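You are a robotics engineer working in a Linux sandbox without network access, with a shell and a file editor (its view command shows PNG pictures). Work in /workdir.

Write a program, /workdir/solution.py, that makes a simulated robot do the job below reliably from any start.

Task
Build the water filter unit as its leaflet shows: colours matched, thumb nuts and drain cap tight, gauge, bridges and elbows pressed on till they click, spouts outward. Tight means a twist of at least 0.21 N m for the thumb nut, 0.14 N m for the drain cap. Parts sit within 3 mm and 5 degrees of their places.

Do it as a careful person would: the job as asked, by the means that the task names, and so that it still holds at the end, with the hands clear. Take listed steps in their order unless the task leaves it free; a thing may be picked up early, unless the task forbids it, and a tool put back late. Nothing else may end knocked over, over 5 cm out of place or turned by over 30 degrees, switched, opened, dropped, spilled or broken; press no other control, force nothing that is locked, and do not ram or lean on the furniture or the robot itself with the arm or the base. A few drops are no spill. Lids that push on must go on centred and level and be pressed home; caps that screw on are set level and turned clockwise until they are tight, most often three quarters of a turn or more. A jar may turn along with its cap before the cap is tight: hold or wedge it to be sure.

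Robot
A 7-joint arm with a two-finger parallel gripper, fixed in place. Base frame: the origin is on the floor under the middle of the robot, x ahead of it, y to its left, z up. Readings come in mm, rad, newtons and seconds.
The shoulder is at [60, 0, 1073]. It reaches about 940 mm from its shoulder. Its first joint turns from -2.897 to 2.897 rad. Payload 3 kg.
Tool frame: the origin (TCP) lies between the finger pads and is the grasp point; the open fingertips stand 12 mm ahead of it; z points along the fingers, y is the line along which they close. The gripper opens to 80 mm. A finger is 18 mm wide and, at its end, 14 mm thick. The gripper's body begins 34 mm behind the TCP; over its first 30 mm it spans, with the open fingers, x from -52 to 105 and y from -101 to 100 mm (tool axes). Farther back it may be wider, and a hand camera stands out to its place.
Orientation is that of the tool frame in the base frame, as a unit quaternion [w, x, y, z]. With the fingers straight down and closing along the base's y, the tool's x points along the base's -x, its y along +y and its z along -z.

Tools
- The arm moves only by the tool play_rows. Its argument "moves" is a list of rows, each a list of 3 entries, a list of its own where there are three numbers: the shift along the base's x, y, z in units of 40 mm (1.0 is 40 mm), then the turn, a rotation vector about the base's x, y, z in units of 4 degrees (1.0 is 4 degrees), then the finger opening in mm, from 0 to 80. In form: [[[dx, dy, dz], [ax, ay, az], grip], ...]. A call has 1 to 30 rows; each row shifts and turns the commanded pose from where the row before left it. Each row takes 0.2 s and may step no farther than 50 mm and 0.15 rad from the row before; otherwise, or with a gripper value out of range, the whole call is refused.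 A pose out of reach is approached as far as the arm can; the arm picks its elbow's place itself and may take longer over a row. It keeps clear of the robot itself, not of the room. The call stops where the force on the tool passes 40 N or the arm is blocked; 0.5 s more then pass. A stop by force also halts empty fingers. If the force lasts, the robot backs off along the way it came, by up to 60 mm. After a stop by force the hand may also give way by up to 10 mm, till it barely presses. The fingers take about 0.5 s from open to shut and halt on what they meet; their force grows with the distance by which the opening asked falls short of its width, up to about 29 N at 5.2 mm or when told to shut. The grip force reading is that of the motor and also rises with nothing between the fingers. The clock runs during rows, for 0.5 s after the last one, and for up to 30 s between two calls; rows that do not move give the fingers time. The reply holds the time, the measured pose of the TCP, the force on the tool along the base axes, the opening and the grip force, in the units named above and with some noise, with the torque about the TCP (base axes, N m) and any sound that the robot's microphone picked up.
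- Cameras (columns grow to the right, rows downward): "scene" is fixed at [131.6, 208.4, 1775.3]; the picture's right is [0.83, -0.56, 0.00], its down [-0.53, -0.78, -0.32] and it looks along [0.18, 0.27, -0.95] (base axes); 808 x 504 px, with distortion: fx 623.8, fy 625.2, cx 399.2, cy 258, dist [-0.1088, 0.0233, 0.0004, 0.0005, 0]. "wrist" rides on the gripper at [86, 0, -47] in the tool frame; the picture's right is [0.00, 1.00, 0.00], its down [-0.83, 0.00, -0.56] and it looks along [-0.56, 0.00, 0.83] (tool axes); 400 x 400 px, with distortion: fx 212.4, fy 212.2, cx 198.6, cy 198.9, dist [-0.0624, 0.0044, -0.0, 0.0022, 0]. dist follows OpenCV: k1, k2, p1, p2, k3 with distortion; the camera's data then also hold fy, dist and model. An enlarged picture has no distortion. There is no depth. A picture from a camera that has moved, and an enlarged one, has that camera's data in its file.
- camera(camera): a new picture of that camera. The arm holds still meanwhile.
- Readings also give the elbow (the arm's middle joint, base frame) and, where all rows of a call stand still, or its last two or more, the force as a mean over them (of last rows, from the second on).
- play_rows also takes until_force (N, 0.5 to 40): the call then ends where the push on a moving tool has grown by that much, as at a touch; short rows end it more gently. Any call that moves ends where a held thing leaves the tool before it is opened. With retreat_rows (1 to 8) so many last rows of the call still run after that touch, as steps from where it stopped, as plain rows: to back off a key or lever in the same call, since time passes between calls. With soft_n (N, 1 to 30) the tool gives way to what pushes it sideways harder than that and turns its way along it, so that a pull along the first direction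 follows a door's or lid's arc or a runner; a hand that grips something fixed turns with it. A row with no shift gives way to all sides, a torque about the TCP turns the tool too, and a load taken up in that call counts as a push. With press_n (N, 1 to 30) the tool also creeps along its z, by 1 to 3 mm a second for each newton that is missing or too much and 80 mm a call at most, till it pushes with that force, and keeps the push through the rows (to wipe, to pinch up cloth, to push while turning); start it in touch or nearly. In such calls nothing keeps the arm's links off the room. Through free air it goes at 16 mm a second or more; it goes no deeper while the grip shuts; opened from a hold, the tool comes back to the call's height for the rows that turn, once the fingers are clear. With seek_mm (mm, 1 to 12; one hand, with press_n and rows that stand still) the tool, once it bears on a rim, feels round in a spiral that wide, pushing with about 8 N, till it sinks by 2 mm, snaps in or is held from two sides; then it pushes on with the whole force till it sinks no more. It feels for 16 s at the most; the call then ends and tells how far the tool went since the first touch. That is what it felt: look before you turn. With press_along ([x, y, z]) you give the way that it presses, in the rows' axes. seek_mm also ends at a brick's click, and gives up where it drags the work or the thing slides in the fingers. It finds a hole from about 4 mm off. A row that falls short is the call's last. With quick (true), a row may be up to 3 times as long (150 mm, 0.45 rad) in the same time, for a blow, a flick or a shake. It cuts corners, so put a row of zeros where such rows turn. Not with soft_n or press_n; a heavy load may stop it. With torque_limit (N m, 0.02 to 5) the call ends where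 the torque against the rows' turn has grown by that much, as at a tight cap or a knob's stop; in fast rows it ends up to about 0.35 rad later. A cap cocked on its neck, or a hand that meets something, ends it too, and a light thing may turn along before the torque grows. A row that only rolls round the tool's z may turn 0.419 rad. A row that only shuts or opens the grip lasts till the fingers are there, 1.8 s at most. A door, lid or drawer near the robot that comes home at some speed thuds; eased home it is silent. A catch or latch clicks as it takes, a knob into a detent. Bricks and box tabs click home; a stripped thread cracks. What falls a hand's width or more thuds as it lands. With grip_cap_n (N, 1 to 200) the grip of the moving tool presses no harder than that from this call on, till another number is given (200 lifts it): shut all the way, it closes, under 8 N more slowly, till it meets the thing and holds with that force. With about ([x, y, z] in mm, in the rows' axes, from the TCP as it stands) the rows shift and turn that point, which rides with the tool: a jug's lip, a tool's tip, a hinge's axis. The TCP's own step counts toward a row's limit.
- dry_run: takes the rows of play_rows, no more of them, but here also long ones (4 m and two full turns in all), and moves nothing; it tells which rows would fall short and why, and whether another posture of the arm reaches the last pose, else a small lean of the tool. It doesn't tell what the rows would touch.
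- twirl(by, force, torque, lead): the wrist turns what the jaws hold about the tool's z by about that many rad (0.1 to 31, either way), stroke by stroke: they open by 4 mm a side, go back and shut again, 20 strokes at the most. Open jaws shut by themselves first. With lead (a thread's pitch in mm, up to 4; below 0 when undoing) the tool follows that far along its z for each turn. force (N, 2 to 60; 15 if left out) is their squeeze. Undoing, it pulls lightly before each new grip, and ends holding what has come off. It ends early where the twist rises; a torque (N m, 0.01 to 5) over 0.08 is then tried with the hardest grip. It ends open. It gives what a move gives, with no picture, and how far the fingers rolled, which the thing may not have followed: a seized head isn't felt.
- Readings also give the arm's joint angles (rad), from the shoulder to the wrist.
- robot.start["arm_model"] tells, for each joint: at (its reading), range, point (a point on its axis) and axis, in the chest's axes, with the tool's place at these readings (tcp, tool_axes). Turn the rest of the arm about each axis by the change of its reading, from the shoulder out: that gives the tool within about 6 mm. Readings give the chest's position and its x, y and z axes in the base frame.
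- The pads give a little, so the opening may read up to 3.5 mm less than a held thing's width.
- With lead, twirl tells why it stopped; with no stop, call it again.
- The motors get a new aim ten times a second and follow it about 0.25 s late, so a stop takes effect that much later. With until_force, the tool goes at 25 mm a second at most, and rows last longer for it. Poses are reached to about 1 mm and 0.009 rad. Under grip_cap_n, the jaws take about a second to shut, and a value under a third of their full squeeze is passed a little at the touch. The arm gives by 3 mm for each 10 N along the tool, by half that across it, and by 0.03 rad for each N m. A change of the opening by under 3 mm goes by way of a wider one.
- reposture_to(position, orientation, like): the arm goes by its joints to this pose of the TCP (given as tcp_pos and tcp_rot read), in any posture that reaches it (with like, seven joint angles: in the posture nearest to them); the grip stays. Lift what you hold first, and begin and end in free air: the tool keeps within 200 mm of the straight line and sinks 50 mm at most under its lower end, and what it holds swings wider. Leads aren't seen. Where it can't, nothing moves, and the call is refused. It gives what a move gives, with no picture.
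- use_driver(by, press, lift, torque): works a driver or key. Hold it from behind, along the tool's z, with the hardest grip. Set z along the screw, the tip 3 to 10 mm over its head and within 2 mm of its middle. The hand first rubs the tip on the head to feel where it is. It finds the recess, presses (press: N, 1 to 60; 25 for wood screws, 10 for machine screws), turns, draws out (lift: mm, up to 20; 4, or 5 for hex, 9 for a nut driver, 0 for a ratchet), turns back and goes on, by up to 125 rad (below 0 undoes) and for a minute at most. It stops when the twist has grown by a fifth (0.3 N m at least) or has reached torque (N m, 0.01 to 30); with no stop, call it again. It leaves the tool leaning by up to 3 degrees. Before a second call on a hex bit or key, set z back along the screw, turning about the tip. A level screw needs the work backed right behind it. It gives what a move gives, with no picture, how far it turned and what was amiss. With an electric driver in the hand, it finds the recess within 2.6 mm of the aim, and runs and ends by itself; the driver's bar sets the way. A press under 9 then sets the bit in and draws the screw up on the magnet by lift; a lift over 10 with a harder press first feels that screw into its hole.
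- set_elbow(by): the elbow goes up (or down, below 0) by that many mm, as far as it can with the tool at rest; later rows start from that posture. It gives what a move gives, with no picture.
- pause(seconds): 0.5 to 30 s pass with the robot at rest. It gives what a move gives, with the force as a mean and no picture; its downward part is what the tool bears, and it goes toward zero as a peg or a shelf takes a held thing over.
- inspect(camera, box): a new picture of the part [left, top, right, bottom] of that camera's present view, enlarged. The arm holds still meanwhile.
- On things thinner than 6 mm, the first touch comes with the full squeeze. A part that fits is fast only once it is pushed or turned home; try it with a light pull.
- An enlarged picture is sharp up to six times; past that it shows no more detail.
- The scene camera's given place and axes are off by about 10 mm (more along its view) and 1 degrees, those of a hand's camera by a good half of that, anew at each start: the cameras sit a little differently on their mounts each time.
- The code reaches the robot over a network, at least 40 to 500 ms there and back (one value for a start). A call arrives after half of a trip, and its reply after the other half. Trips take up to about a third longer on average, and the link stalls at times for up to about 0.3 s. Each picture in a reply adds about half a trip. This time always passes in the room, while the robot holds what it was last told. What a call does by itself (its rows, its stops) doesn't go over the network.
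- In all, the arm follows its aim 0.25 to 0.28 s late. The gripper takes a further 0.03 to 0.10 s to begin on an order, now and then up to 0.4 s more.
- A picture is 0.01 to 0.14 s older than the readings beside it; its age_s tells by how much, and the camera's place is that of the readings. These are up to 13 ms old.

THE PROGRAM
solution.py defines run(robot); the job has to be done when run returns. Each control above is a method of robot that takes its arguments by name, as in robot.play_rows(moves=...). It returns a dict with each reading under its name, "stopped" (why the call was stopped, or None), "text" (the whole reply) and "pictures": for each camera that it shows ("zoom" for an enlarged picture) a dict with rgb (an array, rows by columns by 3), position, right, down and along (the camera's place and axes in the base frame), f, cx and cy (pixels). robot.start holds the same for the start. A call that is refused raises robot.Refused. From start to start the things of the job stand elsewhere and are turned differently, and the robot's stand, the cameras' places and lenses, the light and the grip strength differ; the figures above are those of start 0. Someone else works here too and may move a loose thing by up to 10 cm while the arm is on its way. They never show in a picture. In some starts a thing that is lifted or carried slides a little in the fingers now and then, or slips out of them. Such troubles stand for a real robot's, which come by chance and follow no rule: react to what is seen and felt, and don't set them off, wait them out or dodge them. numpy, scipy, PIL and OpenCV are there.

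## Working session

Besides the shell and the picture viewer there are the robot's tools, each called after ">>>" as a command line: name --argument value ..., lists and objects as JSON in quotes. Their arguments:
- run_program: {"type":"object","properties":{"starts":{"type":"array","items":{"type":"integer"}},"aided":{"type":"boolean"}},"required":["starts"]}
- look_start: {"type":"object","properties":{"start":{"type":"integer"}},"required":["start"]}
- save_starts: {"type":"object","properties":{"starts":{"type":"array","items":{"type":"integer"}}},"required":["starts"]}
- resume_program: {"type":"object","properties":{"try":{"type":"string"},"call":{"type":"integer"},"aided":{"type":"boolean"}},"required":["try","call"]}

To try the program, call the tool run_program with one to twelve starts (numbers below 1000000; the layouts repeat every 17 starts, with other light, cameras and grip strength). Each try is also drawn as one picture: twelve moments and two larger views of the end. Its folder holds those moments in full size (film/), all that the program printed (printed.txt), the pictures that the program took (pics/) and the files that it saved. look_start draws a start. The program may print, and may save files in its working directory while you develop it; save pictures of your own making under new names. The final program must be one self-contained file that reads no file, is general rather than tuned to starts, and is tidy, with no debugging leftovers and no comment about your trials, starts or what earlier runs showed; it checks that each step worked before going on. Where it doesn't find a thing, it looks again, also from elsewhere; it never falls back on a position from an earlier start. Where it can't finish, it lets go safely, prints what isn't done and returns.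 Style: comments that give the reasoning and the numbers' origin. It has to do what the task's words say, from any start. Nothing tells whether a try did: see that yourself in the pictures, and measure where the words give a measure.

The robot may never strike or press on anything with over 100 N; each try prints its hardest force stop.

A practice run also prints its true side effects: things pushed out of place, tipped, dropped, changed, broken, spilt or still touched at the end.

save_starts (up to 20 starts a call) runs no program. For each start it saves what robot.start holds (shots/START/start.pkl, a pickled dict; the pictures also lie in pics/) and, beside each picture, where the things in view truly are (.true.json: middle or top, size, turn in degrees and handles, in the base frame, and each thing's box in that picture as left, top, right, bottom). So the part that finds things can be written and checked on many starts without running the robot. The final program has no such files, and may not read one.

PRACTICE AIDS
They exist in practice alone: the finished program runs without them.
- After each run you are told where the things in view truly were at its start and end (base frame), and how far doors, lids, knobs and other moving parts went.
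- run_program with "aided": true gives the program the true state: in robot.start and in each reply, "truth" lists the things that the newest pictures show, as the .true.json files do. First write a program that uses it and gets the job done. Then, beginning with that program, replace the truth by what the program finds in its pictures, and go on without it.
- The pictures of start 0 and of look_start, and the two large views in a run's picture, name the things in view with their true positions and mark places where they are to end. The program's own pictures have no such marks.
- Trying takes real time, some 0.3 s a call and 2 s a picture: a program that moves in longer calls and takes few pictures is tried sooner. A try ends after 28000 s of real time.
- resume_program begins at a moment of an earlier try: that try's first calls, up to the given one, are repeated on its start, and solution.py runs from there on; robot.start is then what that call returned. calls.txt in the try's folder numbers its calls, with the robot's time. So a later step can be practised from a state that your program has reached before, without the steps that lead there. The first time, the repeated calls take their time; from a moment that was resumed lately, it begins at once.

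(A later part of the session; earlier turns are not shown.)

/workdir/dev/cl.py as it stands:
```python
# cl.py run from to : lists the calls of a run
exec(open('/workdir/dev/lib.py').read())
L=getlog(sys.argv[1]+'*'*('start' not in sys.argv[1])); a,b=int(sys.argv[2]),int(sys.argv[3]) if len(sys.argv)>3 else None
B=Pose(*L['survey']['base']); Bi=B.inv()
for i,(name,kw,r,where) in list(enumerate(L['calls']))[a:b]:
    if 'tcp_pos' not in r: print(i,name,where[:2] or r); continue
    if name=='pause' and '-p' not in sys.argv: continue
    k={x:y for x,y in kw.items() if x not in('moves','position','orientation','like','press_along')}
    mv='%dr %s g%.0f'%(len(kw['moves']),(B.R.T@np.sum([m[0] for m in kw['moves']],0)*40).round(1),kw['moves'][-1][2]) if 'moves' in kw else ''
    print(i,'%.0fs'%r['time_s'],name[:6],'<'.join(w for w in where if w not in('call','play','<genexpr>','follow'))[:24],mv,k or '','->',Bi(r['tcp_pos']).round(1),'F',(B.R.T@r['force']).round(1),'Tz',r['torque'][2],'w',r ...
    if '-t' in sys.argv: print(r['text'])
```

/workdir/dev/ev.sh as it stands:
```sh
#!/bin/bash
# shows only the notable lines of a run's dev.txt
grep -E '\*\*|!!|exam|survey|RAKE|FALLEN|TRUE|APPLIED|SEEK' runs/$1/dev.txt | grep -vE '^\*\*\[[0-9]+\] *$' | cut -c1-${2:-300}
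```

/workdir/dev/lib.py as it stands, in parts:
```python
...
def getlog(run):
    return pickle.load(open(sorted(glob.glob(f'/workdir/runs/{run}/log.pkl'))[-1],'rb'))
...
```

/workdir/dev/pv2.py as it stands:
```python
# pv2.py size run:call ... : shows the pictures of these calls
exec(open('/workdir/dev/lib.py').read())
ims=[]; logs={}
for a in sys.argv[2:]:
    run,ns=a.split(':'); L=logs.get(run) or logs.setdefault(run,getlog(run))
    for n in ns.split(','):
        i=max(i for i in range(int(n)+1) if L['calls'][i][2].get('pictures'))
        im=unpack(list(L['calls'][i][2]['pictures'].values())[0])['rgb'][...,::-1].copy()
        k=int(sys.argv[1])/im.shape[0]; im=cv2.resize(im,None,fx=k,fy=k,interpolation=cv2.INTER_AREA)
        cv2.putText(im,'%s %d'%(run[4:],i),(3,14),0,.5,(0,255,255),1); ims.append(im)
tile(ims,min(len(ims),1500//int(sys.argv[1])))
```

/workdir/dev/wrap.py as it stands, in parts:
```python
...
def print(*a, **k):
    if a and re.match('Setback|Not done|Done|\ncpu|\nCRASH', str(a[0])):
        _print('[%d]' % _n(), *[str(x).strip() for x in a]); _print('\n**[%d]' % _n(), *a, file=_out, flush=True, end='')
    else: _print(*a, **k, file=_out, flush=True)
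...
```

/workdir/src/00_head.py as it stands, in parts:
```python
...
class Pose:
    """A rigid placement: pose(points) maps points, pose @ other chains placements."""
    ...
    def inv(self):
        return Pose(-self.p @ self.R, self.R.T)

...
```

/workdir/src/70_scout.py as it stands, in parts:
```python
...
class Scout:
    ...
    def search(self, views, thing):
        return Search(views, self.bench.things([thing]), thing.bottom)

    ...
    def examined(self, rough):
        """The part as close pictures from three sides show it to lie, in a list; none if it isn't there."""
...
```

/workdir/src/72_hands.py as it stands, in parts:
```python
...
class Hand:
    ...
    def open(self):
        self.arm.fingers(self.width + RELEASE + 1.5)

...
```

```bash
cd /workdir && dev/ev.sh 029_start10 200 | head -80; echo ------; dev/ev.sh 029_start11 200 | head -70
```

```text
#104 survey () missing []
**[172] Setback: the red elbow isn't where it was base(-0.0,-0.2)0.92
  #199 exam red elbow(59,80,15) t0 -> (59,80,15) t0 TRUE(-97.7,-14.9,86.1) t0
#225 orange cartridge(-284,-14)>(-210,150) c0.3 L0 s0.0 pin(0.4,0.4)0.86 !![244 play_r] stopped in row 6: the held thing left the tool; the commanded pose is now the measured one
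**[244] Setback: stopped on the way base(-0.2,0.1)0.92
  #270 exam orange cartridge(-286,-12,74) t0 -> (-286,-12,74) t0 TRUE(0.3,-0.8,-0.3) t0
#377 gauge(232,-80) c0.0 L10 s0.0 pin(0.1,1.4)0.88 !![395 play_r] stopped in row 6: the held thing left the tool; the commanded pose is now the measured one
**[395] Setback: stopped on the way base(0.5,0.2)0.92
  #421 exam gauge(239,-84,14) t0 -> (239,-83,14) t0 TRUE(-0.1,-1.0,-0.1) t0
#617 green cartridge(-105,152) c0.1 L10 s0.0 pin(-0.2,0.1)0.89 hold(-0.3,6.5,-0.4)0.90*APPLIED aim(0.6,-0.3)0.83 end(0.2,0.3,0.6) ver(-0.4,-0.7,0.7)0.72
#725 seal ring(-309,-195) c0.1 L0 s0.0 pin(0.3,0.7)0.93 hold(0.1,-0.6,-0.4)0.90 TRUE(-1.3,-0.0,0.6) t2 aim(0.2,-0.4)0.90 end(0.4,1.0,0.3) ver(0.7,0.1,0.9)0.91
#757 seal ring(-307,-88) c0.1 L0 s0.0 pin(1.5,1.3)0.93 !![775 repost] heard: thud stopped: the held thing left the tool; the commanded pose is now the measured one the held thing left the tool; the co
**[775] Setback: stopped on the way base(0.1,-0.1)0.92
  #793 exam seal ring(281,435,13) t90 -> TRUE(-350.7,-251.0,-5.4) t0
  #794 exam seal ring(250,407,39) t90 -> TRUE(-309.2,-253.7,-31.4) t0
  #806 exam seal ring(-56,237,39) t90 -> TRUE(-170.8,-128.8,120.6) t0
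  #816 exam seal ring(-73,198,39) t90 -> TRUE(-130.7,-113.3,120.6) t0
  #836 exam seal ring(-61,268,13) t90 -> TRUE(-189.6,-153.8,146.6) t0
  #845 exam seal ring(-23,263,13) t90 -> TRUE(-211.9,-123.0,146.6) t0
  #854 exam seal ring(-272,323,4) t0 -> TRUE(-214.5,-277.0,8.1) t0
  #875 exam seal ring(-25,289,13) t90 -> TRUE(-229.8,-142.7,146.6) t0
  #885 exam seal ring(-43,255,39) t90 -> TRUE(-192.3,-131.8,120.6) t0
  #897 exam seal ring(-66,220,13) t90 -> TRUE(-151.4,-123.9,146.6) t0
  #906 exam seal ring(35,200,39) t90 -> TRUE(-207.8,-37.5,120.6) t0
  #915 exam seal ring(58,230,13) t90 -> TRUE(-245.5,-42.4,146.6) t0
  #924 exam seal ring(-84,195,39) t90 -> TRUE(-120.8,-119.2,120.6) t0
  #1010 exam seal ring(-52,231,39) t90 -> TRUE(-169.1,-121.9,120.6) t0
#1010 survey ((-50, -25.0, 0),) missing ['seal ring']
  #1098 exam seal ring(-64,236,39) t90 -> TRUE(-163.9,-133.8,120.6) t0
  #1103 exam seal ring(122,356,39) t90 -> TRUE(-380.2,-83.9,120.6) t0
  #1113 exam seal ring(-224,-29,30) t0 -> TRUE(4.0,3.0,-17.9) t0
  #1123 exam seal ring(-71,201,39) t90 -> TRUE(-134.7,-114.3,120.6) t0
#1123 survey ((50, 25.0, 0),) missing ['seal ring']
#1123 seal ring(-223,-26) c0.1 L0 s0.0 pin(-0.7,1.9)0.57 hold(-0.4,3.5,-0.0)0.57*APPLIED aim(0.3,-0.3)0.79 end(1.1,0.5,0.2) ver(0.3,-0.9,0.6)0.69
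  #1285 exam seal ring(-53,231,39) t90 -> TRUE(-168.7,-122.6,120.6) t0
#1285 survey ((-50, -25.0, 0),) missing ['seal ring']
  #1373 exam seal ring(-62,236,39) t90 -> TRUE(-165.2,-132.1,120.6) t0
  #1377 exam seal ring(122,356,39) t90 -> TRUE(-302.4,-165.2,120.6) t0
#1377 survey ((50, 25.0, 0),) missing ['seal ring']
**[1377] Setback: no way to go on base(0.1,0.0)0.92
  #1474 exam seal ring(-54,233,39) t90 -> TRUE(-169.1,-124.0,120.6) t0
  #1486 exam seal ring(-76,202,39) t90 -> TRUE(-132.2,-118.2,120.6) t0
#1486 survey ((-50, -25.0, 0),) missing ['seal ring']
  #1571 exam seal ring(-63,236,39) t90 -> TRUE(-165.5,-132.6,120.6) t0
  #1575 exam seal ring(126,374,13) t90 -> TRUE(-317.9,-174.3,146.6) t0
#1575 survey ((50, 25.0, 0),) missing ['seal ring']
  #1662 exam seal ring(-53,231,39) t90 -> TRUE(-168.7,-121.6,120.6) t0
#1662 survey ((-50, -25.0, 0),) missing ['seal ring']
  #1746 exam seal ring(-63,236,39) t90 -> TRUE(-165.3,-132.9,120.6) t0
  #1750 exam seal ring(126,374,13) t90 -> TRUE(-318.4,-174.5,146.6) t0
#1750 survey ((50, 25.0, 0),) missing ['seal ring']
**[1750] Setback: no way to go on base(-0.2,-0.0)0.92
  #1847 exam seal ring(-54,233,39) t90 -> TRUE(-169.3,-124.5,120.6) t0
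  #1859 exam seal ring(-76,203,39) t90 -> TRUE(-132.3,-118.8,120.6) t0
#1859 survey ((-50, -25.0, 0),) missing ['seal ring']
  #1940 exam seal ring(-62,236,39) t90 -> TRUE(-165.8,-132.6,120.6) t0
  #1944 exam seal ring(126,374,13) t90 -> TRUE(-318.2,-174.8,146.6) t0
#1944 survey ((50, 25.0, 0),) missing ['seal ring']
  #2026 exam seal ring(-72,211,13) t90 -> TRUE(-141.0,-122.3,146.6) t0
  #2030 exam seal ring(553,-25,39) t90 -> TRUE(-210.4,264.5,-31.4) t0
#2030 survey ((-50, -25.0, 0),) missing ['seal ring']
  #2116 exam seal ring(-63,236,39) t90 -> TRUE(-165.2,-133.1,120.6) t0
  #2120 exam seal ring(127,374,13) t90 -> TRUE(-318.1,-174.5,146.6) t0
#2120 survey ((50, 25.0, 0),) missing ['seal ring']
**[2120] Setback: no way to go on base(-0.2,-0.2)0.92
  #2217 exam seal ring(-54,233,39) t90 -> TRUE(-168.7,-124.3,120.6) t0
#2217 survey ((-50, -25.0, 0),) missing ['seal ring']
  #2304 exam seal ring(-62,236,39) t90 -> TRUE(-165.7,-132.6,120.6) t0
  #2308 exam seal ring(126,375,13) t90 -> TRUE(-318.3,-175.0,146.6) t0
  #2317 exam seal ring(-65,198,39) t90 -> TRUE(-136.3,-107.9,120.6) t0
#2317 survey ((50, 25.0, 0),) missing ['seal ring']
  #2401 exam seal ring(-55,231,39) t90 -> TRUE(-166.7,-123.2,120.6) t0
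#2401 survey ((-50, -25.0, 0),) missing ['seal ring']
  #2485 exam seal ring(-63,236,39) t90 -> TRUE(-164.9,-133.2,120.6) t0
  #2489 exam seal ring(126,374,13) t90 -> TRUE(-318.1,-174.7,146.6) t0
#2489 survey ((50, 25.0, 0),) missing ['seal ring']
**[2489] Setback: no way to go on
**[2491] Not done: seal ring, head, thumb nut, thumb nut, bridge, bridge, bridge, red elbow, blue elbow
------
#106 survey () missing []
#163 bridge(49,122)>(210,-90) c0.6 L0 s0.0 pin(0.6,-0.4)0.88 !![179 play_r] stopped in row 8: the held thing left the tool; the commanded pose is now the measured one
**[179] Setback: stopped on the way base(0.1,0.1)0.92
  #204 exam bridge(81,123,15) t0 -> (83,128,9) t87 TRUE(-0.4,-0.3,-1.2) t90
#204 bridge FALLEN(79,114)>(-13,150) c3.2 L15 s0.0 pin(-0.0,0.0)0.60 hold(-0.2,0.5,1.3)0.56 TRUE(0.9,0.7,-0.8) t90
  #249 exam bridge(-16,136,8) t90 -> (-15,136,9) t89 TRUE(0.2,-0.5,-0.5) t90
#249 bridge FALLEN(-17,121)>(-13,150) c3.1 L10 s0.0 pin(0.2,-0.3)0.94 hold(-1.2,-0.2,1.5)0.84
  #293 exam bridge(-17,130,15) t180 -> TRUE(4.6,2.1,-6.8) t90
  #302 exam bridge(312,-76,34) t90 -> TRUE(-133.9,14.7,-20.3) t0
  #303 exam bridge(-464,242,34) t90 -> TRUE(89.4,-213.8,39.7) t0
  #313 exam bridge(414,104,15) t0 -> TRUE(-98.5,134.3,59.2) t0
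  #396 exam bridge(-16,136,8) t90 -> (-15,135,9) t87 TRUE(-0.0,-0.8,-1.3) t90
#396 survey ((-50, -25.0, 0),) missing []
#396 bridge FALLEN(-17,120)>(-58,165) c3.3 L20 s0.0 pin(1.5,0.7)0.60 hold(-1.2,-0.1,0.2)0.57 TRUE(2.5,1.8,-0.7) t85
  #441 exam bridge(-62,153,8) t90 -> (-61,153,9) t90 TRUE(0.3,-0.4,-0.5) t90
#441 bridge FALLEN(-63,138)>(-58,165) c3.4 L25 s0.0 pin(0.4,-0.2)0.86 hold(-0.7,-0.3,1.7)0.88
  #486 exam bridge(-58,146,15) t180 -> (-60,152,9) t88 TRUE(-0.6,-0.7,-0.8) t90
#486 bridge FALLEN(-61,137)>(-58,165) c3.4 L25 s0.0 pin(0.9,0.7)0.55 hold(-1.1,-1.0,0.2)0.35 TRUE(0.8,1.1,0.0) t80
  #531 exam bridge(-59,152,8) t90 -> (-58,152,9) t89 TRUE(0.5,-0.6,-0.5) t90
#531 bridge FALLEN(-59,137)>(-58,165) c3.4 L25 s0.0 pin(0.1,0.1)0.86 hold(-0.7,-0.4,1.7)0.83
  #576 exam bridge(-62,147,15) t180 -> (-60,152,9) t88 TRUE(-0.5,-0.9,-1.1) t90
#576 bridge FALLEN(-62,137)>(-58,165) c3.3 L25 s0.0 pin(1.0,0.6,-0.3)0.56 hold(-0.7,0.2,0.5)0.57 TRUE(2.0,1.3,0.4) t80
  #621 exam bridge(-61,149,8) t90 -> (-60,149,9) t90 TRUE(0.3,0.2,-0.4) t90
#621 bridge FALLEN(-61,134)>(-58,165) c3.3 L25 s0.0 pin(0.2,0.0)0.79 hold(-0.5,-1.2,2.4)0.88
  #666 exam bridge(-58,147,15) t180 -> (-60,152,9) t89 TRUE(-0.2,-0.9,-0.8) t90
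#666 bridge FALLEN(-61,137)>(-58,165) c3.4 L25 s0.0 pin(0.9,0.7)0.55 hold(-1.0,0.4,0.4)0.57 TRUE(1.3,1.2,-0.3) t80
  #713 exam bridge(-61,150,8) t90 -> (-60,150,9) t90 TRUE(0.1,-0.6,-0.4) t90
#713 bridge FALLEN(-62,135)>(-58,165) c3.3 L25 s0.0 pin(0.1,-0.1)0.80 !![732 play_r] heard: thud, thud stopped in row 6: the held thing left the tool; the commanded pose is now the measured one
**[732] Setback: stopped on the way base(-0.1,-0.2)0.92
  #758 exam bridge(-65,83,8) t90 -> (-64,83,9) t91 TRUE(-0.0,0.1,-0.6) t90
#758 bridge FALLEN(-64,68)>(-43,165) c3.2 L25 s0.0 pin(0.3,-0.1)0.84 hold-skip
  #805 exam bridge(-47,146,15) t180 -> (-46,151,9) t88 TRUE(-0.2,-0.2,-1.1) t90
#805 bridge FALLEN(-47,136)>(-103,165) c3.4 L25 s0.0 pin(1.5,0.6)0.56 hold(-1.1,0.2,0.9)0.58 TRUE(2.0,0.9,-0.1) t80
  #850 exam bridge(-106,149,8) t90 -> (-105,149,9) t90 TRUE(0.3,-0.3,-0.5) t90
#850 bridge FALLEN(-107,134)>(-103,165) c3.9 L20 s0.4 pin(0.4,-0.3)0.87 hold(-0.6,-0.4,1.7)0.80
  #896 exam bridge(105,-16,164) t90 -> TRUE(-64.4,83.9,-63.3) t0
  #906 exam bridge(-107,146,15) t180 -> (-105,151,9) t89 TRUE(-0.7,-0.1,-0.6) t90
#906 bridge FALLEN(-106,136)>(-103,165) c4.0 L20 s0.4 pin(0.9,0.6)0.58 hold(-1.1,0.1,1.4)0.62 TRUE(1.8,1.1,0.2) t86
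  #952 exam bridge(-107,150,8) t90 -> (-106,150,9) t91 TRUE(-0.1,-0.2,-0.7) t90
#952 bridge FALLEN(-108,135)>(-103,165) c4.0 L20 s0.4 pin(0.2,-0.1)0.77 hold(-0.9,-1.5,4.4)0.77
  #998 exam bridge(105,-17,164) t90 -> TRUE(-64.3,84.4,-63.3) t0
  #1008 exam bridge(-107,145,15) t180 -> (-105,151,9) t90 TRUE(0.1,-0.2,-0.4) t90
#1008 bridge FALLEN(-107,136)>(-103,165) c4.0 L20 s0.4 pin(0.9,0.3)0.59 !![1025 repost] heard: thud !![1026 play_r] stopped in row 1: the held thing left the tool; the commanded pose is now the measur
**[1026] Setback: stopped on the way base(-0.2,0.1)0.92
  #1051 exam bridge(107,-20,164) t90 -> TRUE(-62.9,87.3,-63.3) t0
  #1061 exam bridge(7,192,8) t90 -> (7,189,19) t89 TRUE(-0.2,-0.5,0.2) t90
#1517 head(-2,-114) c0.5 L0 s0.0 pin(0.8,-1.2)0.84 hold(-1.1,2.6,-0.0)0.64*APPLIED end(-0.1,0.4,0.4) ver(1.0,-0.4,0.9)0.77 base(-0.0,0.0)0.92
#1562 thumb nut(129,-183) c0.0 L0 s0.0 pin(1.3,-0.6)0.87 hold(-0.1,0.5,0.0)0.90 aim(0.4,0.4)0.70 SEEK T(-3,9,7,14,24,15,22,9,7,-2,4,23,26,34,43)True end(0.6,-0.3,0.5) base(-0.1,0.1)0.92
#1909 survey ((-50, -25.0, 0),) missing []
**[1909] Setback: no way to go on base(-0.0,-0.3)0.92
#1989 survey ((-50, -25.0, 0),) missing []
**[1989] Setback: no way to go on base(-0.4,0.1)0.92
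#2069 survey ((-50, -25.0, 0),) missing []
**[2069] Setback: no way to go on base(0.4,-0.1)0.92
#2149 survey ((-50, -25.0, 0),) missing []
**[2149] Setback: no way to go on
**[2151] Not done: bridge, red elbow, blue elbow
```

```bash
cd /workdir && ls runs/029_start24 runs/029_start24/film | head -40; cat runs/029_start24/printed.txt | tail -30 | cut -c1-400
```

```text
runs/029_start24:
calls.txt
dev.txt
film
film.png
log.pkl
marks.pkl
pics
printed.txt
solution.py

runs/029_start24/film:
00_0s.png
01_48s.png
02_152s.png
03_271s.png
04_424s.png
05_828s.png
06_1021s.png
07_1399s.png
08_1736s.png
09_2145s.png
10_2952s.png
11_3122s.png
[713] Setback: stopped on the way
[868] Setback: the thumb nut has been moved
[940] Setback: the thumb nut isn't where it was
[975] Setback: the thumb nut isn't where it was
[1122] Setback: the thumb nut stands otherwise than it seemed
[1148] Setback: the thumb nut stands otherwise than it seemed
[1326] Setback: the thumb nut isn't where it was
[1406] Setback: the head didn't come up
[1651] Setback: no way to go on
[1733] Setback: no way to go on
[1815] Setback: no way to go on
[1897] Setback: no way to go on
[1899] Not done: thumb nut, bridge, bridge, bridge, red elbow, blue elbow
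[1899] cpu 628 s, rss 542, calls 1900, pictures 454
```

```bash
cd /workdir && for r in runs/0{19,2}*; do [ -f $r/dev.txt ] && grep -E -A3 'left the tool' $r/dev.txt | grep -E 'left the|exam' | sed -E 's/pin\([^)]*\)[0-9.]*//; s/stopped.*//; s/the held.*//' | cut -c1-130 | sed "s|^|${r#runs/} |"; done | head -90
```

```text
024_start2 #169 thumb nut(215,144)>(255,-0) c1.0 L20 s0.0  hold(-0.8,-0.1,1.3)0.59 !![188 play_r] 
024_start6 #116 teal cartridge(198,119)>(-135,-210) c0.3 L0 s0.0  hold(1.1,-0.4)0.81 !![133 play_r] 
024_start6 #452 green cartridge(-264,117) c0.3 L0 s0.0  hold(0.4,-0.6,-0.5)0.85 !![470 play_r] heard: thud 
024_start7 **[172] Setback: something was in the way hold(2.1,1.9,0.8)0.35 !![178 play_r] 
026_start6 #203 blue elbow(187,48)>(-135,-210) c1.5 L20 s0.8  pin(3.7,-1.7,-29.3)0.91 pin(-2.2,-2.3,22.5)0.78 pin(-0.4,-1.2,6.5)0.80 pin(0.6,
026_start6 CRASH examined:1830 < _examined2:2396 < take_stock:1811 < look_again:1837 < recover:2293 < work:2300 TypeError("can't multiply seq
029_start10 #225 orange cartridge(-284,-14)>(-210,150) c0.3 L0 s0.0  !![244 play_r] 
029_start10   #270 exam orange cartridge(-286,-12,74) t0 -> (-286,-12,74) t0 TRUE(0.3,-0.8,-0.3) t0
029_start10 #377 gauge(232,-80) c0.0 L10 s0.0  !![395 play_r] 
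029_start10   #421 exam gauge(239,-84,14) t0 -> (239,-83,14) t0 TRUE(-0.1,-1.0,-0.1) t0
029_start10 #757 seal ring(-307,-88) c0.1 L0 s0.0  !![775 repost] heard: thud 
029_start10   #793 exam seal ring(281,435,13) t90 -> TRUE(-350.7,-251.0,-5.4) t0
029_start10   #794 exam seal ring(250,407,39) t90 -> TRUE(-309.2,-253.7,-31.4) t0
029_start11 #163 bridge(49,122)>(210,-90) c0.6 L0 s0.0  !![179 play_r] 
029_start11   #204 exam bridge(81,123,15) t0 -> (83,128,9) t87 TRUE(-0.4,-0.3,-1.2) t90
029_start11 #713 bridge FALLEN(-62,135)>(-58,165) c3.3 L25 s0.0  !![732 play_r] heard: thud, thud 
029_start11   #758 exam bridge(-65,83,8) t90 -> (-64,83,9) t91 TRUE(-0.0,0.1,-0.6) t90
029_start11 #1008 bridge FALLEN(-107,136)>(-103,165) c4.0 L20 s0.4  !![1025 repost] heard: thud !![1026 play_r] 
029_start11   #1051 exam bridge(107,-20,164) t90 -> TRUE(-62.9,87.3,-63.3) t0
029_start11   #1061 exam bridge(7,192,8) t90 -> (7,189,19) t89 TRUE(-0.2,-0.5,0.2) t90
029_start22 #162 teal cartridge(265,40)>(-285,90) c0.4 L20 s0.0  !![178 play_r] 
029_start22   #206 exam teal cartridge(261,47,74) t0 -> (261,47,74) t0 TRUE(0.2,-0.3,-0.6) t0
029_start22 #349 drain cap(257,-187) c0.8 L0 s0.0  !![367 repost] heard: thud 
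029_start22   #396 exam drain cap(355,-73,14) t90 -> TRUE(-0.4,-1.2,2.2) t44
029_start22   #406 exam drain cap(101,-18,200) t90 -> TRUE(-102.5,11.6,-99.4) t0
029_start24 #695 seal ring(51,-196) c0.1 L0 s0.0  !![713 repost] heard: thud 
029_start24   #739 exam seal ring(-185,99,4) t0 -> (-186,99,4) t0 TRUE(0.1,-0.0,0.2) t0
029_start24 #1391 head(79,-137) c0.3 L0 s0.0  !![1406 play_r] 
029_start24   #1434 exam head(80,-136,17) t0 -> (80,-136,17) t0 TRUE(0.1,-0.4,0.1) t0
029_start26 #882 head(8,-109) c0.9 L0 s0.0 SW  !![898 play_r] 
029_start26   #925 exam head(17,-99,17) t0 -> (16,-99,17) t0 TRUE(-0.7,0.1,0.2) t0
029_start6 #576 seal ring(-58,133) c0.8 L20 s0.0  !![593 play_r] heard: thud !![594 repost] 
029_start6   #619 exam seal ring(-42,156,4) t0 -> (-43,156,4) t0 TRUE(-0.0,-0.0,0.1) t0
```

View /workdir/runs/029_start10/film.png

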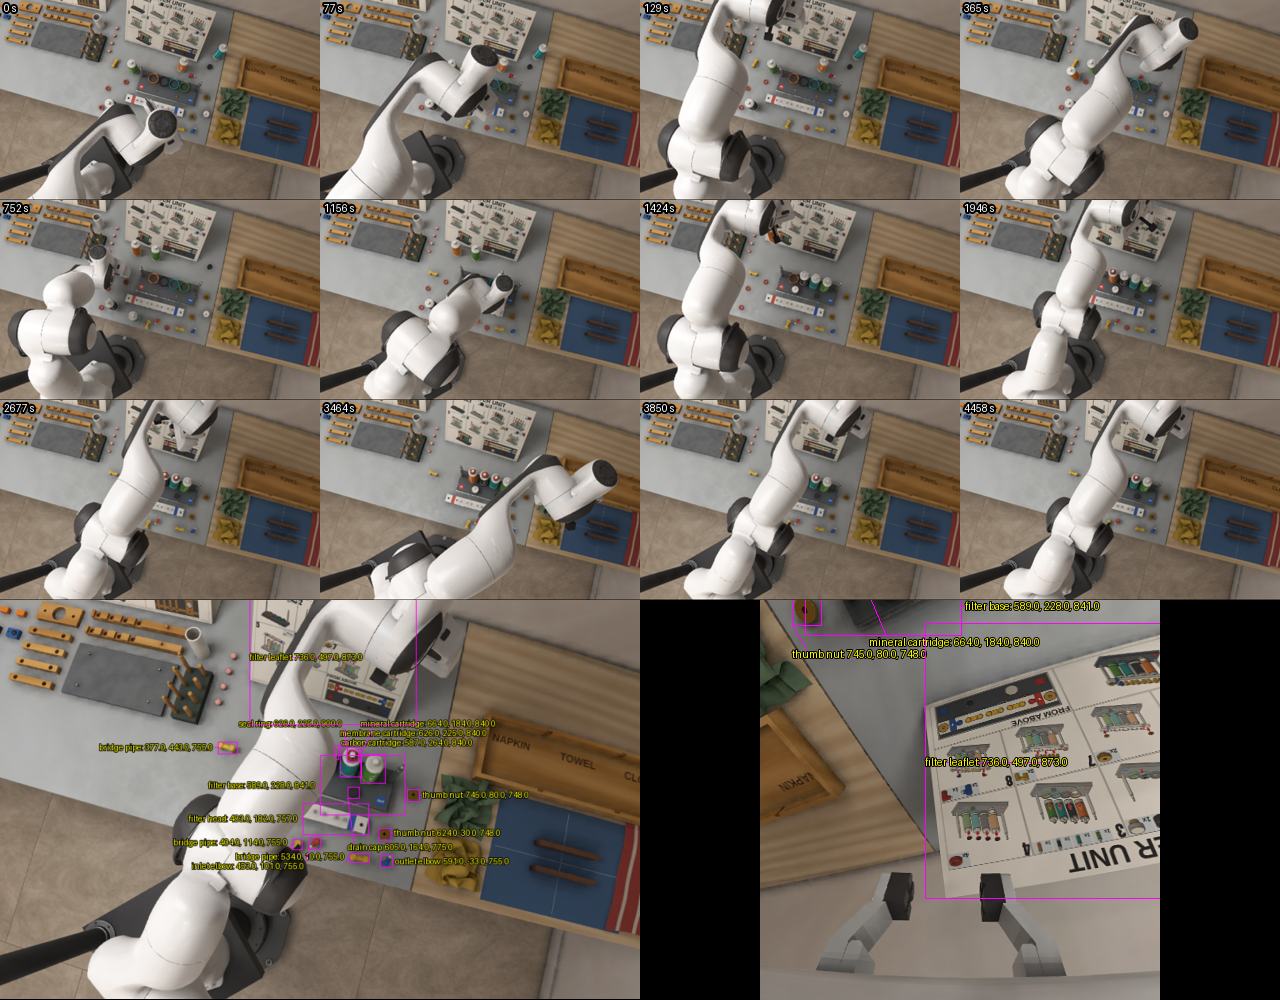

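```bash
cd /workdir && export OMP_NUM_THREADS=1 && cat > dev/wh.py <<'E'
# wh.py run name from to: where things of that name truly were
exec(open('/workdir/dev/lib.py').read())
L=getlog(sys.argv[1]); Bi=Pose(*L['survey']['base']).inv(); seen={}
for i,(n,kw,r,w) in list(enumerate(L['calls']))[int(sys.argv[3]):int(sys.argv[4])]:
    for t in r.get('truth') or []:
        if sys.argv[2] in t['name']:
            k=(t['name'],tuple((Bi(t['centre'])/4).round().astype(int)*4),t['tilt'])
            seen.setdefault(k,[]).append(i)
for k,v in seen.items(): print(k[0],[int(a) for a in k[1]],'t',k[2],v[0],v[-1],len(v))
E
python3 dev/wh.py 029_start10 ring 740 2500; python3 dev/cl.py 029_start10 762 780
```

```text
seal ring [56, -204, 4] t 0 740 1170 226
seal ring [-224, -24, 4] t 0 740 1137 398
seal ring [-308, -88, 4] t 0 740 770 31
seal ring [-312, -196, 16] t 1 740 740 1
seal ring [-312, -196, 236] t 2 741 741 1
seal ring [-84, 24, 236] t 2 742 742 1
seal ring [-84, 24, 208] t 2 743 748 5
seal ring [-84, 24, 212] t 2 744 744 1
seal ring [-84, 24, 184] t 2 749 751 3
seal ring [-84, 24, 160] t 2 752 753 2
seal ring [-84, 24, 160] t 0 754 2491 1738
seal ring [-308, -88, 4] t 1 771 772 2
seal ring [-308, -84, 16] t 1 773 773 1
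seal ring [-308, -84, 236] t 0 774 774 1
seal ring [-224, -24, 12] t 0 775 1137 363
seal ring [-224, -28, 16] t 0 1138 1138 1
seal ring [-224, -28, 24] t 0 1138 1138 1
seal ring [-224, -28, 232] t 0 1139 1139 1
seal ring [-224, -28, 244] t 0 1139 1139 1
seal ring [-28, 24, 232] t 0 1140 1140 1
seal ring [-28, 24, 244] t 0 1140 1140 1
seal ring [-28, 24, 204] t 0 1141 1146 6
seal ring [-28, 24, 216] t 0 1141 1146 6
seal ring [-28, 24, 184] t 0 1147 1149 3
seal ring [-28, 24, 196] t 0 1147 1147 1
seal ring [-28, 24, 192] t 0 1148 1149 2
seal ring [-28, 24, 160] t 0 1150 2491 1342
seal ring [-28, 24, 172] t 0 1150 1151 2
seal ring [-24, 24, 168] t 0 1152 2491 1340
seal ring [52, -204, 16] t 0 1171 1171 1
seal ring [52, -204, 176] t 0 1172 1172 1
seal ring [28, 24, 208] t 0 1173 1178 6
seal ring [28, 24, 184] t 0 1179 1189 9
seal ring [28, 24, 180] t 0 1180 1182 2
seal ring [28, 24, 160] t 0 1190 2491 1188
763 camera ['wide', 'review']
764 1531s play_r lower<grasp<take<carry_o 12r [  -0.7    1.  -156.4] g45 {'until_force': 3.5} -> [-307.1  -84.9   32. ] F [ 0.6  0.9 -0.3] Tz -0.02 w 44.4 
765 1532s repost go<settle<lower<grasp<ta   -> [-307.3  -87.5   27.7] F [ 0.1  0.2 -0.6] Tz 0.02 w 44.4 
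767 inspect ['zoom', 'close_look']
768 1536s play_r lower<grasp<take<carry_o 2r [  0.4   1.8 -12.2] g45 {'until_force': 3.5} -> [-307.1  -85.9   16. ] F [ 0.2 -1.1 -0.4] Tz -0.01 w 44.4 
769 1537s repost go<settle<lower<grasp<ta   -> [-307.1  -85.8   13.9] F [-0.6 -0.9 -0.7] Tz -0.01 w 44.4 
771 1540s play_r stand<fingers<grasp<take 1r [0. 0. 0.] g0  -> [-307.2  -85.9   14.1] F [-1.  -0.2 -0.2] Tz 0.0 w 25.3 
773 1543s play_r rise<take<carry_out<_car 3r [ 0.  0. 10.] g0 {'until_force': 9} -> [-307.3  -85.5   24.2] F [0.1 0.1 0.1] Tz -0.04 w 25.3 
774 1545s play_r rise<travel<come_over<fi 8r [  0.   0. 220.] g0  -> [-306.9  -83.4  243.8] F [-0.5  0.3  0.1] Tz 0.0 w 25.3 
775 1548s repost go<travel<come_over<fit<   -> [-26.9  24.  244.4] F [-0.1 -0.4  0.3] Tz 0.02 w 0.0 the held thing left the tool; the comman
776 1550s play_r rise<back_off<recover<wo 9r [ 0.  0. 35.] g0 {'until_force': 9} -> [-27.2  24.  279.3] F [0.5 0.9 0.8] Tz 0.01 w 0.0 
777 1552s repost go<travel<visit<look_dow   -> [ -6.4  11.5 308.4] F [0.7 0.  0.4] Tz 0.02 w 0.0 
778 1554s repost go<travel<visit<look_dow   -> [  9.2 -15.2 350.3] F [-0.1 -0.8  0.5] Tz 0.0 w 0.0 
```

```bash
cd /workdir && for r in runs/028* runs/029*; do echo $r $(tail -1 $r/printed.txt) $(tail -1 $r/calls.txt | cut -c1-40); done; dev/ev.sh 029_start26 220 | head -50; for s in 12 16 19; do echo == $s; dev/ev.sh 029_start$s 260; done
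```

```text
runs/028_start5 [1423] cpu 475 s, calls 1424, pictures 318 1423 2265.5 s play_rows
runs/028_start8 [1253] cpu 271 s, calls 1254, pictures 199 1252 2447.6 s play_rows
runs/029_start10 [2491] cpu 1127 s, rss 614, calls 2492, pictures 671 2491 4457.5 s play_rows
runs/029_start11 [2151] cpu 723 s, rss 523, calls 2152, pictures 466 2151 3641.6 s play_rows
runs/029_start12 [1228] cpu 217 s, rss 438, calls 1229, pictures 178 1228 1949.3 s play_rows
runs/029_start16 [1329] cpu 303 s, rss 440, calls 1330, pictures 240 1329 2061.6 s play_rows
runs/029_start19 [1210] cpu 275 s, rss 434, calls 1211, pictures 204 1210 2457.1 s play_rows
runs/029_start22 [1773] cpu 944 s, rss 560, calls 1774, pictures 525 1773 3272.0 s play_rows
runs/029_start24 [1899] cpu 628 s, rss 542, calls 1900, pictures 454 1899 3122.0 s play_rows
runs/029_start26 [1373] cpu 488 s, rss 527, calls 1374, pictures 294 1365 2354.7 s play_rows
runs/029_start6 [1075] cpu 218 s, rss 441, calls 1076, pictures 172 1075 1716.9 s play_rows
#104 survey () missing []
#191 teal cartridge(59,-210)>(59,-210) c0.0 L30 s0.0 RAKE thumb nut(211,150)>(139,170) c0.9 L30 slant0 pin(0.4,-0.3)0.87
**[208] Setback: no clear way there
**[209] Setback: no clear way there
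**[210] Setback: no clear way there
**[211] Setback: no clear way there
**[212] Setback: no clear way there
#253 black cartridge(-314,9)>(-314,9) c0.0 L20 s0.0 RAKE thumb nut(211,151)>(139,170) c0.9 L20 slant0 pin(0.1,-1.1)0.81
**[268] Setback: no clear way there
#295 green cartridge(-225,56)>(-225,56) c0.0 L0 s0.0 RAKE thumb nut(212,150)>(139,170) c1.1 L15 slant15 pin(-0.3,-0.6)0.87 hold-skip hold(-0.1,-0.0,-0.3)0.90
  #351 exam thumb nut(139,168,8) t0 -> (139,168,13) t176 TRUE(0.0,0.2,-4.6) t0
**[385] Setback: no clear way there
#744 seal ring(-116,-204) c0.1 L0 s0.0 pin(-0.3,0.2)0.93 hold(0.2,3.2,-0.7)0.87*APPLIED aim(-0.8,-0.2)0.89 end(0.2,1.1,-0.4) ver(-0.0,0.7,0.5)0.90
#882 head(8,-109) c0.9 L0 s0.0 SW pin(-1.0,0.1)0.93 !![898 play_r] stopped in row 6: the held thing left the tool; the commanded pose is now the measured one
**[898] Setback: stopped on the way base(0.1,0.2)0.92
  #925 exam head(17,-99,17) t0 -> (16,-99,17) t0 TRUE(-0.7,0.1,0.2) t0
#1134 survey ((-50, -25.0, 0),) missing []
**[1134] Setback: no way to go on base(-0.1,-0.4)0.92
#1213 survey ((-50, -25.0, 0),) missing []
**[1213] Setback: no way to go on base(-0.1,0.3)0.92
#1292 survey ((-50, -25.0, 0),) missing []
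**[1292] Setback: no way to go on base(0.2,-0.0)0.92
#1371 survey ((-50, -25.0, 0),) missing []
**[1371] Setback: no way to go on
**[1373] Not done: thumb nut, bridge, bridge, bridge, red elbow, blue elbow
== 12
#104 survey () missing []
#1006 bridge(82,-184) c0.0 L0 s0.0 pin(2.1,1.7,-0.3)0.86 hold(0.0,-1.3,0.4)0.40 aim(-0.9,-0.2)0.67 SEEK end(-0.4,0.9,-0.6)
#1069 bridge(-284,74) c0.4 L20 s0.0 pin(0.3,0.8)0.90 hold(-0.2,-0.2,-0.2)0.35 aim(1.2,1.2)0.78 SEEK end(0.4,-0.8,-0.4) base(-0.0,-0.0)0.93
#1183 red elbow(184,-230) c0.1 L0 s0.0 pin(1.0,-1.9,1.0)0.92 hold(-0.0,-0.5,-0.2,-1.8)0.73 aim(-0.5,1.5)0.75 SEEK end(1.6,-0.9,-0.4) align(-1.6,-0.1,2.3)0.91 base(-0.0,0.2)0.93
**[1228] Not done: the blue elbow may point askew
== 16
#107 survey () missing []
#134 black cartridge(-210,95)>(-210,95) c0.0 L0 s0.0 RAKE seal ring(-58,103)>(15,83) c0.8 L0 slant0 pin(-0.7,-0.7)0.72 hold(0.3,0.2,-0.2)0.90 hold(0.3,-0.3,-0.2)0.81
  #191 exam seal ring(17,93,4) t0 -> (16,93,4) t0 TRUE(-0.9,0.3,-0.3) t0
**[545] Setback: the seal ring isn't where it was base(0.0,0.0)0.93
  #573 exam seal ring(-251,-209,4) t0 -> (-251,-209,4) t0 TRUE(0.0,-0.3,-0.3) t0
#756 thumb nut(284,-196) c0.0 L0 s0.0 pin(-0.5,-0.2)0.89 hold(-0.0,0.5,0.1)0.82 aim(0.9,-0.0)0.56 SEEK T(-6,10,14,9,21,18,13,10,1,12,24,16,32,35)True end(-0.9,0.8,0.8) base(0.3,1.2)0.93
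**[1091] Setback: the red elbow didn't click base(0.2,-0.0)0.93
  #1122 exam red elbow(-102,31,195) t90 -> TRUE(8.0,-18.3,-35.4) t0
  #1131 exam red elbow(54,214,15) t0 -> TRUE(-154.0,-114.9,84.7) t0
  #1228 exam red elbow(-102,26,202) t0 -> (-103,25,203) t0 TRUE(-28.8,28.0,-9.2) t0
#1228 survey ((-50, -25.0, 0),) missing []
#1286 blue elbow(278,5) c0.4 L10 s0.4 pin(-0.2,0.4,1.2)0.89 hold(0.2,-0.0,-0.7,-0.2)0.66 aim(0.7,-1.7)0.41 SEEK end(-0.6,-0.7,-0.1) align(0.4,-0.6,0.3)0.75 base(-0.0,0.1)0.93
**[1329] Done: the filter unit is built.
== 19
#104 survey () missing []
#218 orange cartridge(256,1)>(256,1) c0.0 L30 s0.0 RAKE gauge(229,236)>(209,164) c1.7 L45 slant15 pin(-0.5,0.3)0.88 hold(0.3,0.4,-0.5)0.90 hold(0.3,0.7,-0.1)0.89
  #282 exam gauge(206,163,14) t0 -> (206,163,14) t0 TRUE(0.6,-0.5,0.3) t0
**[291] Setback: the gauge isn't where it was base(0.2,0.0)0.92
  #320 exam gauge(206,164,14) t0 -> (206,163,14) t0 TRUE(0.5,-0.7,0.3) t0
#551 green cartridge(-219,98) c0.3 L0 s0.0 pin(-0.5,-1.0)0.69 hold(-0.0,3.9,-0.1)0.76*APPLIED aim(0.3,-0.3)0.78 end(-0.3,-0.0,0.0) ver(-0.3,-0.2,0.7)0.69
**[666] Setback: the seal ring isn't where it was base(0.2,-0.3)0.92
  #694 exam seal ring(-242,-30,4) t0 -> (-243,-30,4) t0 TRUE(-0.0,-0.7,0.5) t0
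#726 seal ring(-243,-30) c0.1 L0 s0.0 pin(0.2,-0.6)0.89 hold(0.3,3.0,-0.5)0.90*APPLIED aim(-0.0,-0.1)0.86 end(0.5,0.9,-0.0) ver(0.3,0.6,0.4)0.91
#1063 bridge(82,-179) c0.0 L0 s0.0 pin(0.9,-1.1,-1.1)0.83 hold(0.0,-1.1,-0.4)0.44 TRUE(-0.2,0.3,1.0) t4 aim(0.6,-0.4)0.64 end(-0.1,0.6,-0.9)
#1094 bridge(-160,-165) c0.0 L0 s0.0 pin(0.7,-1.0,1.0)0.86 hold(0.1,-0.9,0.3)0.46 TRUE(0.7,-0.1,1.2) t5 aim(0.5,-0.4)0.75 SEEK end(-0.1,0.4,-1.5) base(-0.4,-0.0)0.92
**[1210] Done: the filter unit is built.
```

```bash
cd /workdir && export OMP_NUM_THREADS=1 && cat > dev/ex0.py <<'E'
# collects the examined() cases of the aided runs: views, known things, truth
exec(open('/workdir/dev/lib.py').read())
import os
cases=[]
for run in sorted(os.listdir('/workdir/runs')):
    f=f'/workdir/runs/{run}/dev.txt'
    if run<'027' or not os.path.exists(f) or not os.path.exists(f'/workdir/runs/{run}/log.pkl'): continue
    ex=re.findall(r'#(\d+) exam ([a-z ]+)\(([-\d,]+)\) t(\d+) ->(.*)',open(f).read())
    if not ex: continue
    L=getlog(run); B=Pose(*L['survey']['base']); cal=L['survey']; seen=set()
    for n,name,mid,t,rest in ex:
        n=int(n); mid=B(np.array(mid.split(','),float)); pics=[]; st=None
        i=n
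        while i>0 and 'examined' in ' '.join(L['calls'][i][3]) and len(pics)<3 or (i==n) or (len(pics)<3 and 'look_down_on' in ' '.join(L['calls'][i][3]) and i>n-14):
            c=L['calls'][i]
            if c[2].get('pictures') and 'examined' in ' '.join(c[3]):
                st=next(L['calls'][j][2] for j in range(i,0,-1) if 'tcp_pos' in L['calls'][j][2])
                pics.append((list(c[2]['pictures'].values())[0],{k:st[k] for k in('tcp_pos','tcp_rot','width')},c[2].get('truth')))
            i-=1
        key=(name,tuple((mid/25).round()))
        m=re.search(r'TRUE\(([-\d.,]+)\)',rest); real=bool(m) and np.linalg.norm(np.array(m[1].split(','),float)[:2])<25
        if key in seen and not real: continue
        seen.add(key)
        mark=[m for m in L['marks'] if m['call']<=n]
        cases.append(dict(run=run,n=n,name=name,mid=mid,t=int(t),pics=pics[::-1],cal=cal,mark=mark[-1] if mark else None,real=real,old=rest))
pickle.dump(cases,open('/workdir/dev/cases.pkl','wb'))
for c in cases:
    if c['real']: print(c['run'],c['n'],c['name'],len(c['pics']),c['old'])
print(len(cases))
print(cases[0]['pics'][0][2][:2])
E
python3 dev/ex0.py; python3 dev/pv2.py 300 029_start24:926,929,932,1108,1111,1114 029_start26:345,348,351 029_start22:390,393,396
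```

```text
028_start5 370 black cartridge 3  (-227,36,74) t0 TRUE(0.6,-0.1,-0.6) t0
028_start8 356 drain cap 3  (152,160,9) t0 TRUE(-0.9,0.0,0.1) t0
029_start10 270 orange cartridge 3  (-286,-12,74) t0 TRUE(0.3,-0.8,-0.3) t0
029_start10 421 gauge 3  (239,-83,14) t0 TRUE(-0.1,-1.0,-0.1) t0
029_start10 1113 seal ring 3  TRUE(4.0,3.0,-17.9) t0
029_start11 204 bridge 3  (83,128,9) t87 TRUE(-0.4,-0.3,-1.2) t90
029_start11 249 bridge 3  (-15,136,9) t89 TRUE(0.2,-0.5,-0.5) t90
029_start11 293 bridge 3  TRUE(4.6,2.1,-6.8) t90
029_start11 396 bridge 3  (-15,135,9) t87 TRUE(-0.0,-0.8,-1.3) t90
029_start11 441 bridge 3  (-61,153,9) t90 TRUE(0.3,-0.4,-0.5) t90
029_start11 486 bridge 3  (-60,152,9) t88 TRUE(-0.6,-0.7,-0.8) t90
029_start11 531 bridge 3  (-58,152,9) t89 TRUE(0.5,-0.6,-0.5) t90
029_start11 576 bridge 3  (-60,152,9) t88 TRUE(-0.5,-0.9,-1.1) t90
029_start11 621 bridge 3  (-60,149,9) t90 TRUE(0.3,0.2,-0.4) t90
029_start11 666 bridge 3  (-60,152,9) t89 TRUE(-0.2,-0.9,-0.8) t90
029_start11 713 bridge 3  (-60,150,9) t90 TRUE(0.1,-0.6,-0.4) t90
029_start11 758 bridge 3  (-64,83,9) t91 TRUE(-0.0,0.1,-0.6) t90
029_start11 805 bridge 3  (-46,151,9) t88 TRUE(-0.2,-0.2,-1.1) t90
029_start11 850 bridge 3  (-105,149,9) t90 TRUE(0.3,-0.3,-0.5) t90
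029_start11 906 bridge 3  (-105,151,9) t89 TRUE(-0.7,-0.1,-0.6) t90
029_start11 952 bridge 3  (-106,150,9) t91 TRUE(-0.1,-0.2,-0.7) t90
029_start11 1008 bridge 3  (-105,151,9) t90 TRUE(0.1,-0.2,-0.4) t90
029_start11 1061 bridge 3  (7,189,19) t89 TRUE(-0.2,-0.5,0.2) t90
029_start16 191 seal ring 3  (16,93,4) t0 TRUE(-0.9,0.3,-0.3) t0
029_start16 573 seal ring 3  (-251,-209,4) t0 TRUE(0.0,-0.3,-0.3) t0
029_start16 1122 red elbow 3  TRUE(8.0,-18.3,-35.4) t0
029_start19 282 gauge 3  (206,163,14) t0 TRUE(0.6,-0.5,0.3) t0
029_start19 320 gauge 3  (206,163,14) t0 TRUE(0.5,-0.7,0.3) t0
029_start19 694 seal ring 3  (-243,-30,4) t0 TRUE(-0.0,-0.7,0.5) t0
029_start22 206 teal cartridge 3  (261,47,74) t0 TRUE(0.2,-0.3,-0.6) t0
029_start22 317 thumb nut 3  (90,129,12) t176 TRUE(0.6,-0.1,-4.7) t0
029_start22 396 drain cap 3  TRUE(-0.4,-1.2,2.2) t44
029_start22 590 drain cap 3  TRUE(0.3,0.6,2.2) t44
029_start22 795 drain cap 3  TRUE(0.2,0.6,2.2) t44
029_start22 1143 drain cap 3  TRUE(-0.1,0.5,2.2) t44
029_start22 1240 drain cap 3  TRUE(-20.1,-2.1,0.2) t0
029_start22 1353 drain cap 3  TRUE(0.5,0.4,2.2) t44
029_start22 1450 drain cap 3  TRUE(-19.9,-3.7,0.2) t0
029_start22 1562 drain cap 3  TRUE(4.7,7.1,-23.8) t44
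029_start22 1756 drain cap 3  TRUE(-0.3,0.7,2.2) t44
029_start24 391 seal ring 3  (-205,153,4) t0 TRUE(0.0,-0.1,0.2) t0
029_start24 739 seal ring 3  (-186,99,4) t0 TRUE(0.1,-0.0,0.2) t0
029_start24 932 thumb nut 3  (-284,-17,16) t162 TRUE(-0.5,0.6,-7.6) t0
029_start24 966 thumb nut 3  (-286,-16,15) t162 TRUE(0.1,-0.2,-7.1) t0
029_start24 1002 thumb nut 3  TRUE(-1.5,-1.7,0.6) t0
029_start24 1114 thumb nut 3  (-285,-16,9) t9 TRUE(-0.7,-0.4,-0.5) t0
029_start24 1221 thumb nut 3  TRUE(-1.3,-2.2,0.6) t0
029_start24 1318 thumb nut 3  (-286,-27,15) t164 TRUE(-0.2,0.3,-6.5) t0
029_start24 1352 thumb nut 3  (-287,-27,12) t159 TRUE(0.4,-0.4,-4.2) t0
029_start24 1434 head 3  (80,-136,17) t0 TRUE(0.1,-0.4,0.1) t0
029_start26 351 thumb nut 3  (139,168,13) t176 TRUE(0.0,0.2,-4.6) t0
029_start26 925 head 3  (16,-99,17) t0 TRUE(-0.7,0.1,0.2) t0
029_start6 619 seal ring 3  (-43,156,4) t0 TRUE(-0.0,-0.0,0.1) t0
99
[{'name': 'filter base', 'centre': [269.0, 627.0, 841.0], 'size': [320.0, 120.0, 203.0], 'yaw': 4.0, 'tilt': 0, 'foot_top_z': [740.0, 943.0]}, {'name': 'sediment cartridge', 'centre': [528.0, 569.0, 814.0], 'size': [44.0, 44.0, 149.0], 'yaw': -36.0, 'tilt': 0, 'foot_top_z': [740.0, 889.0]}]
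```

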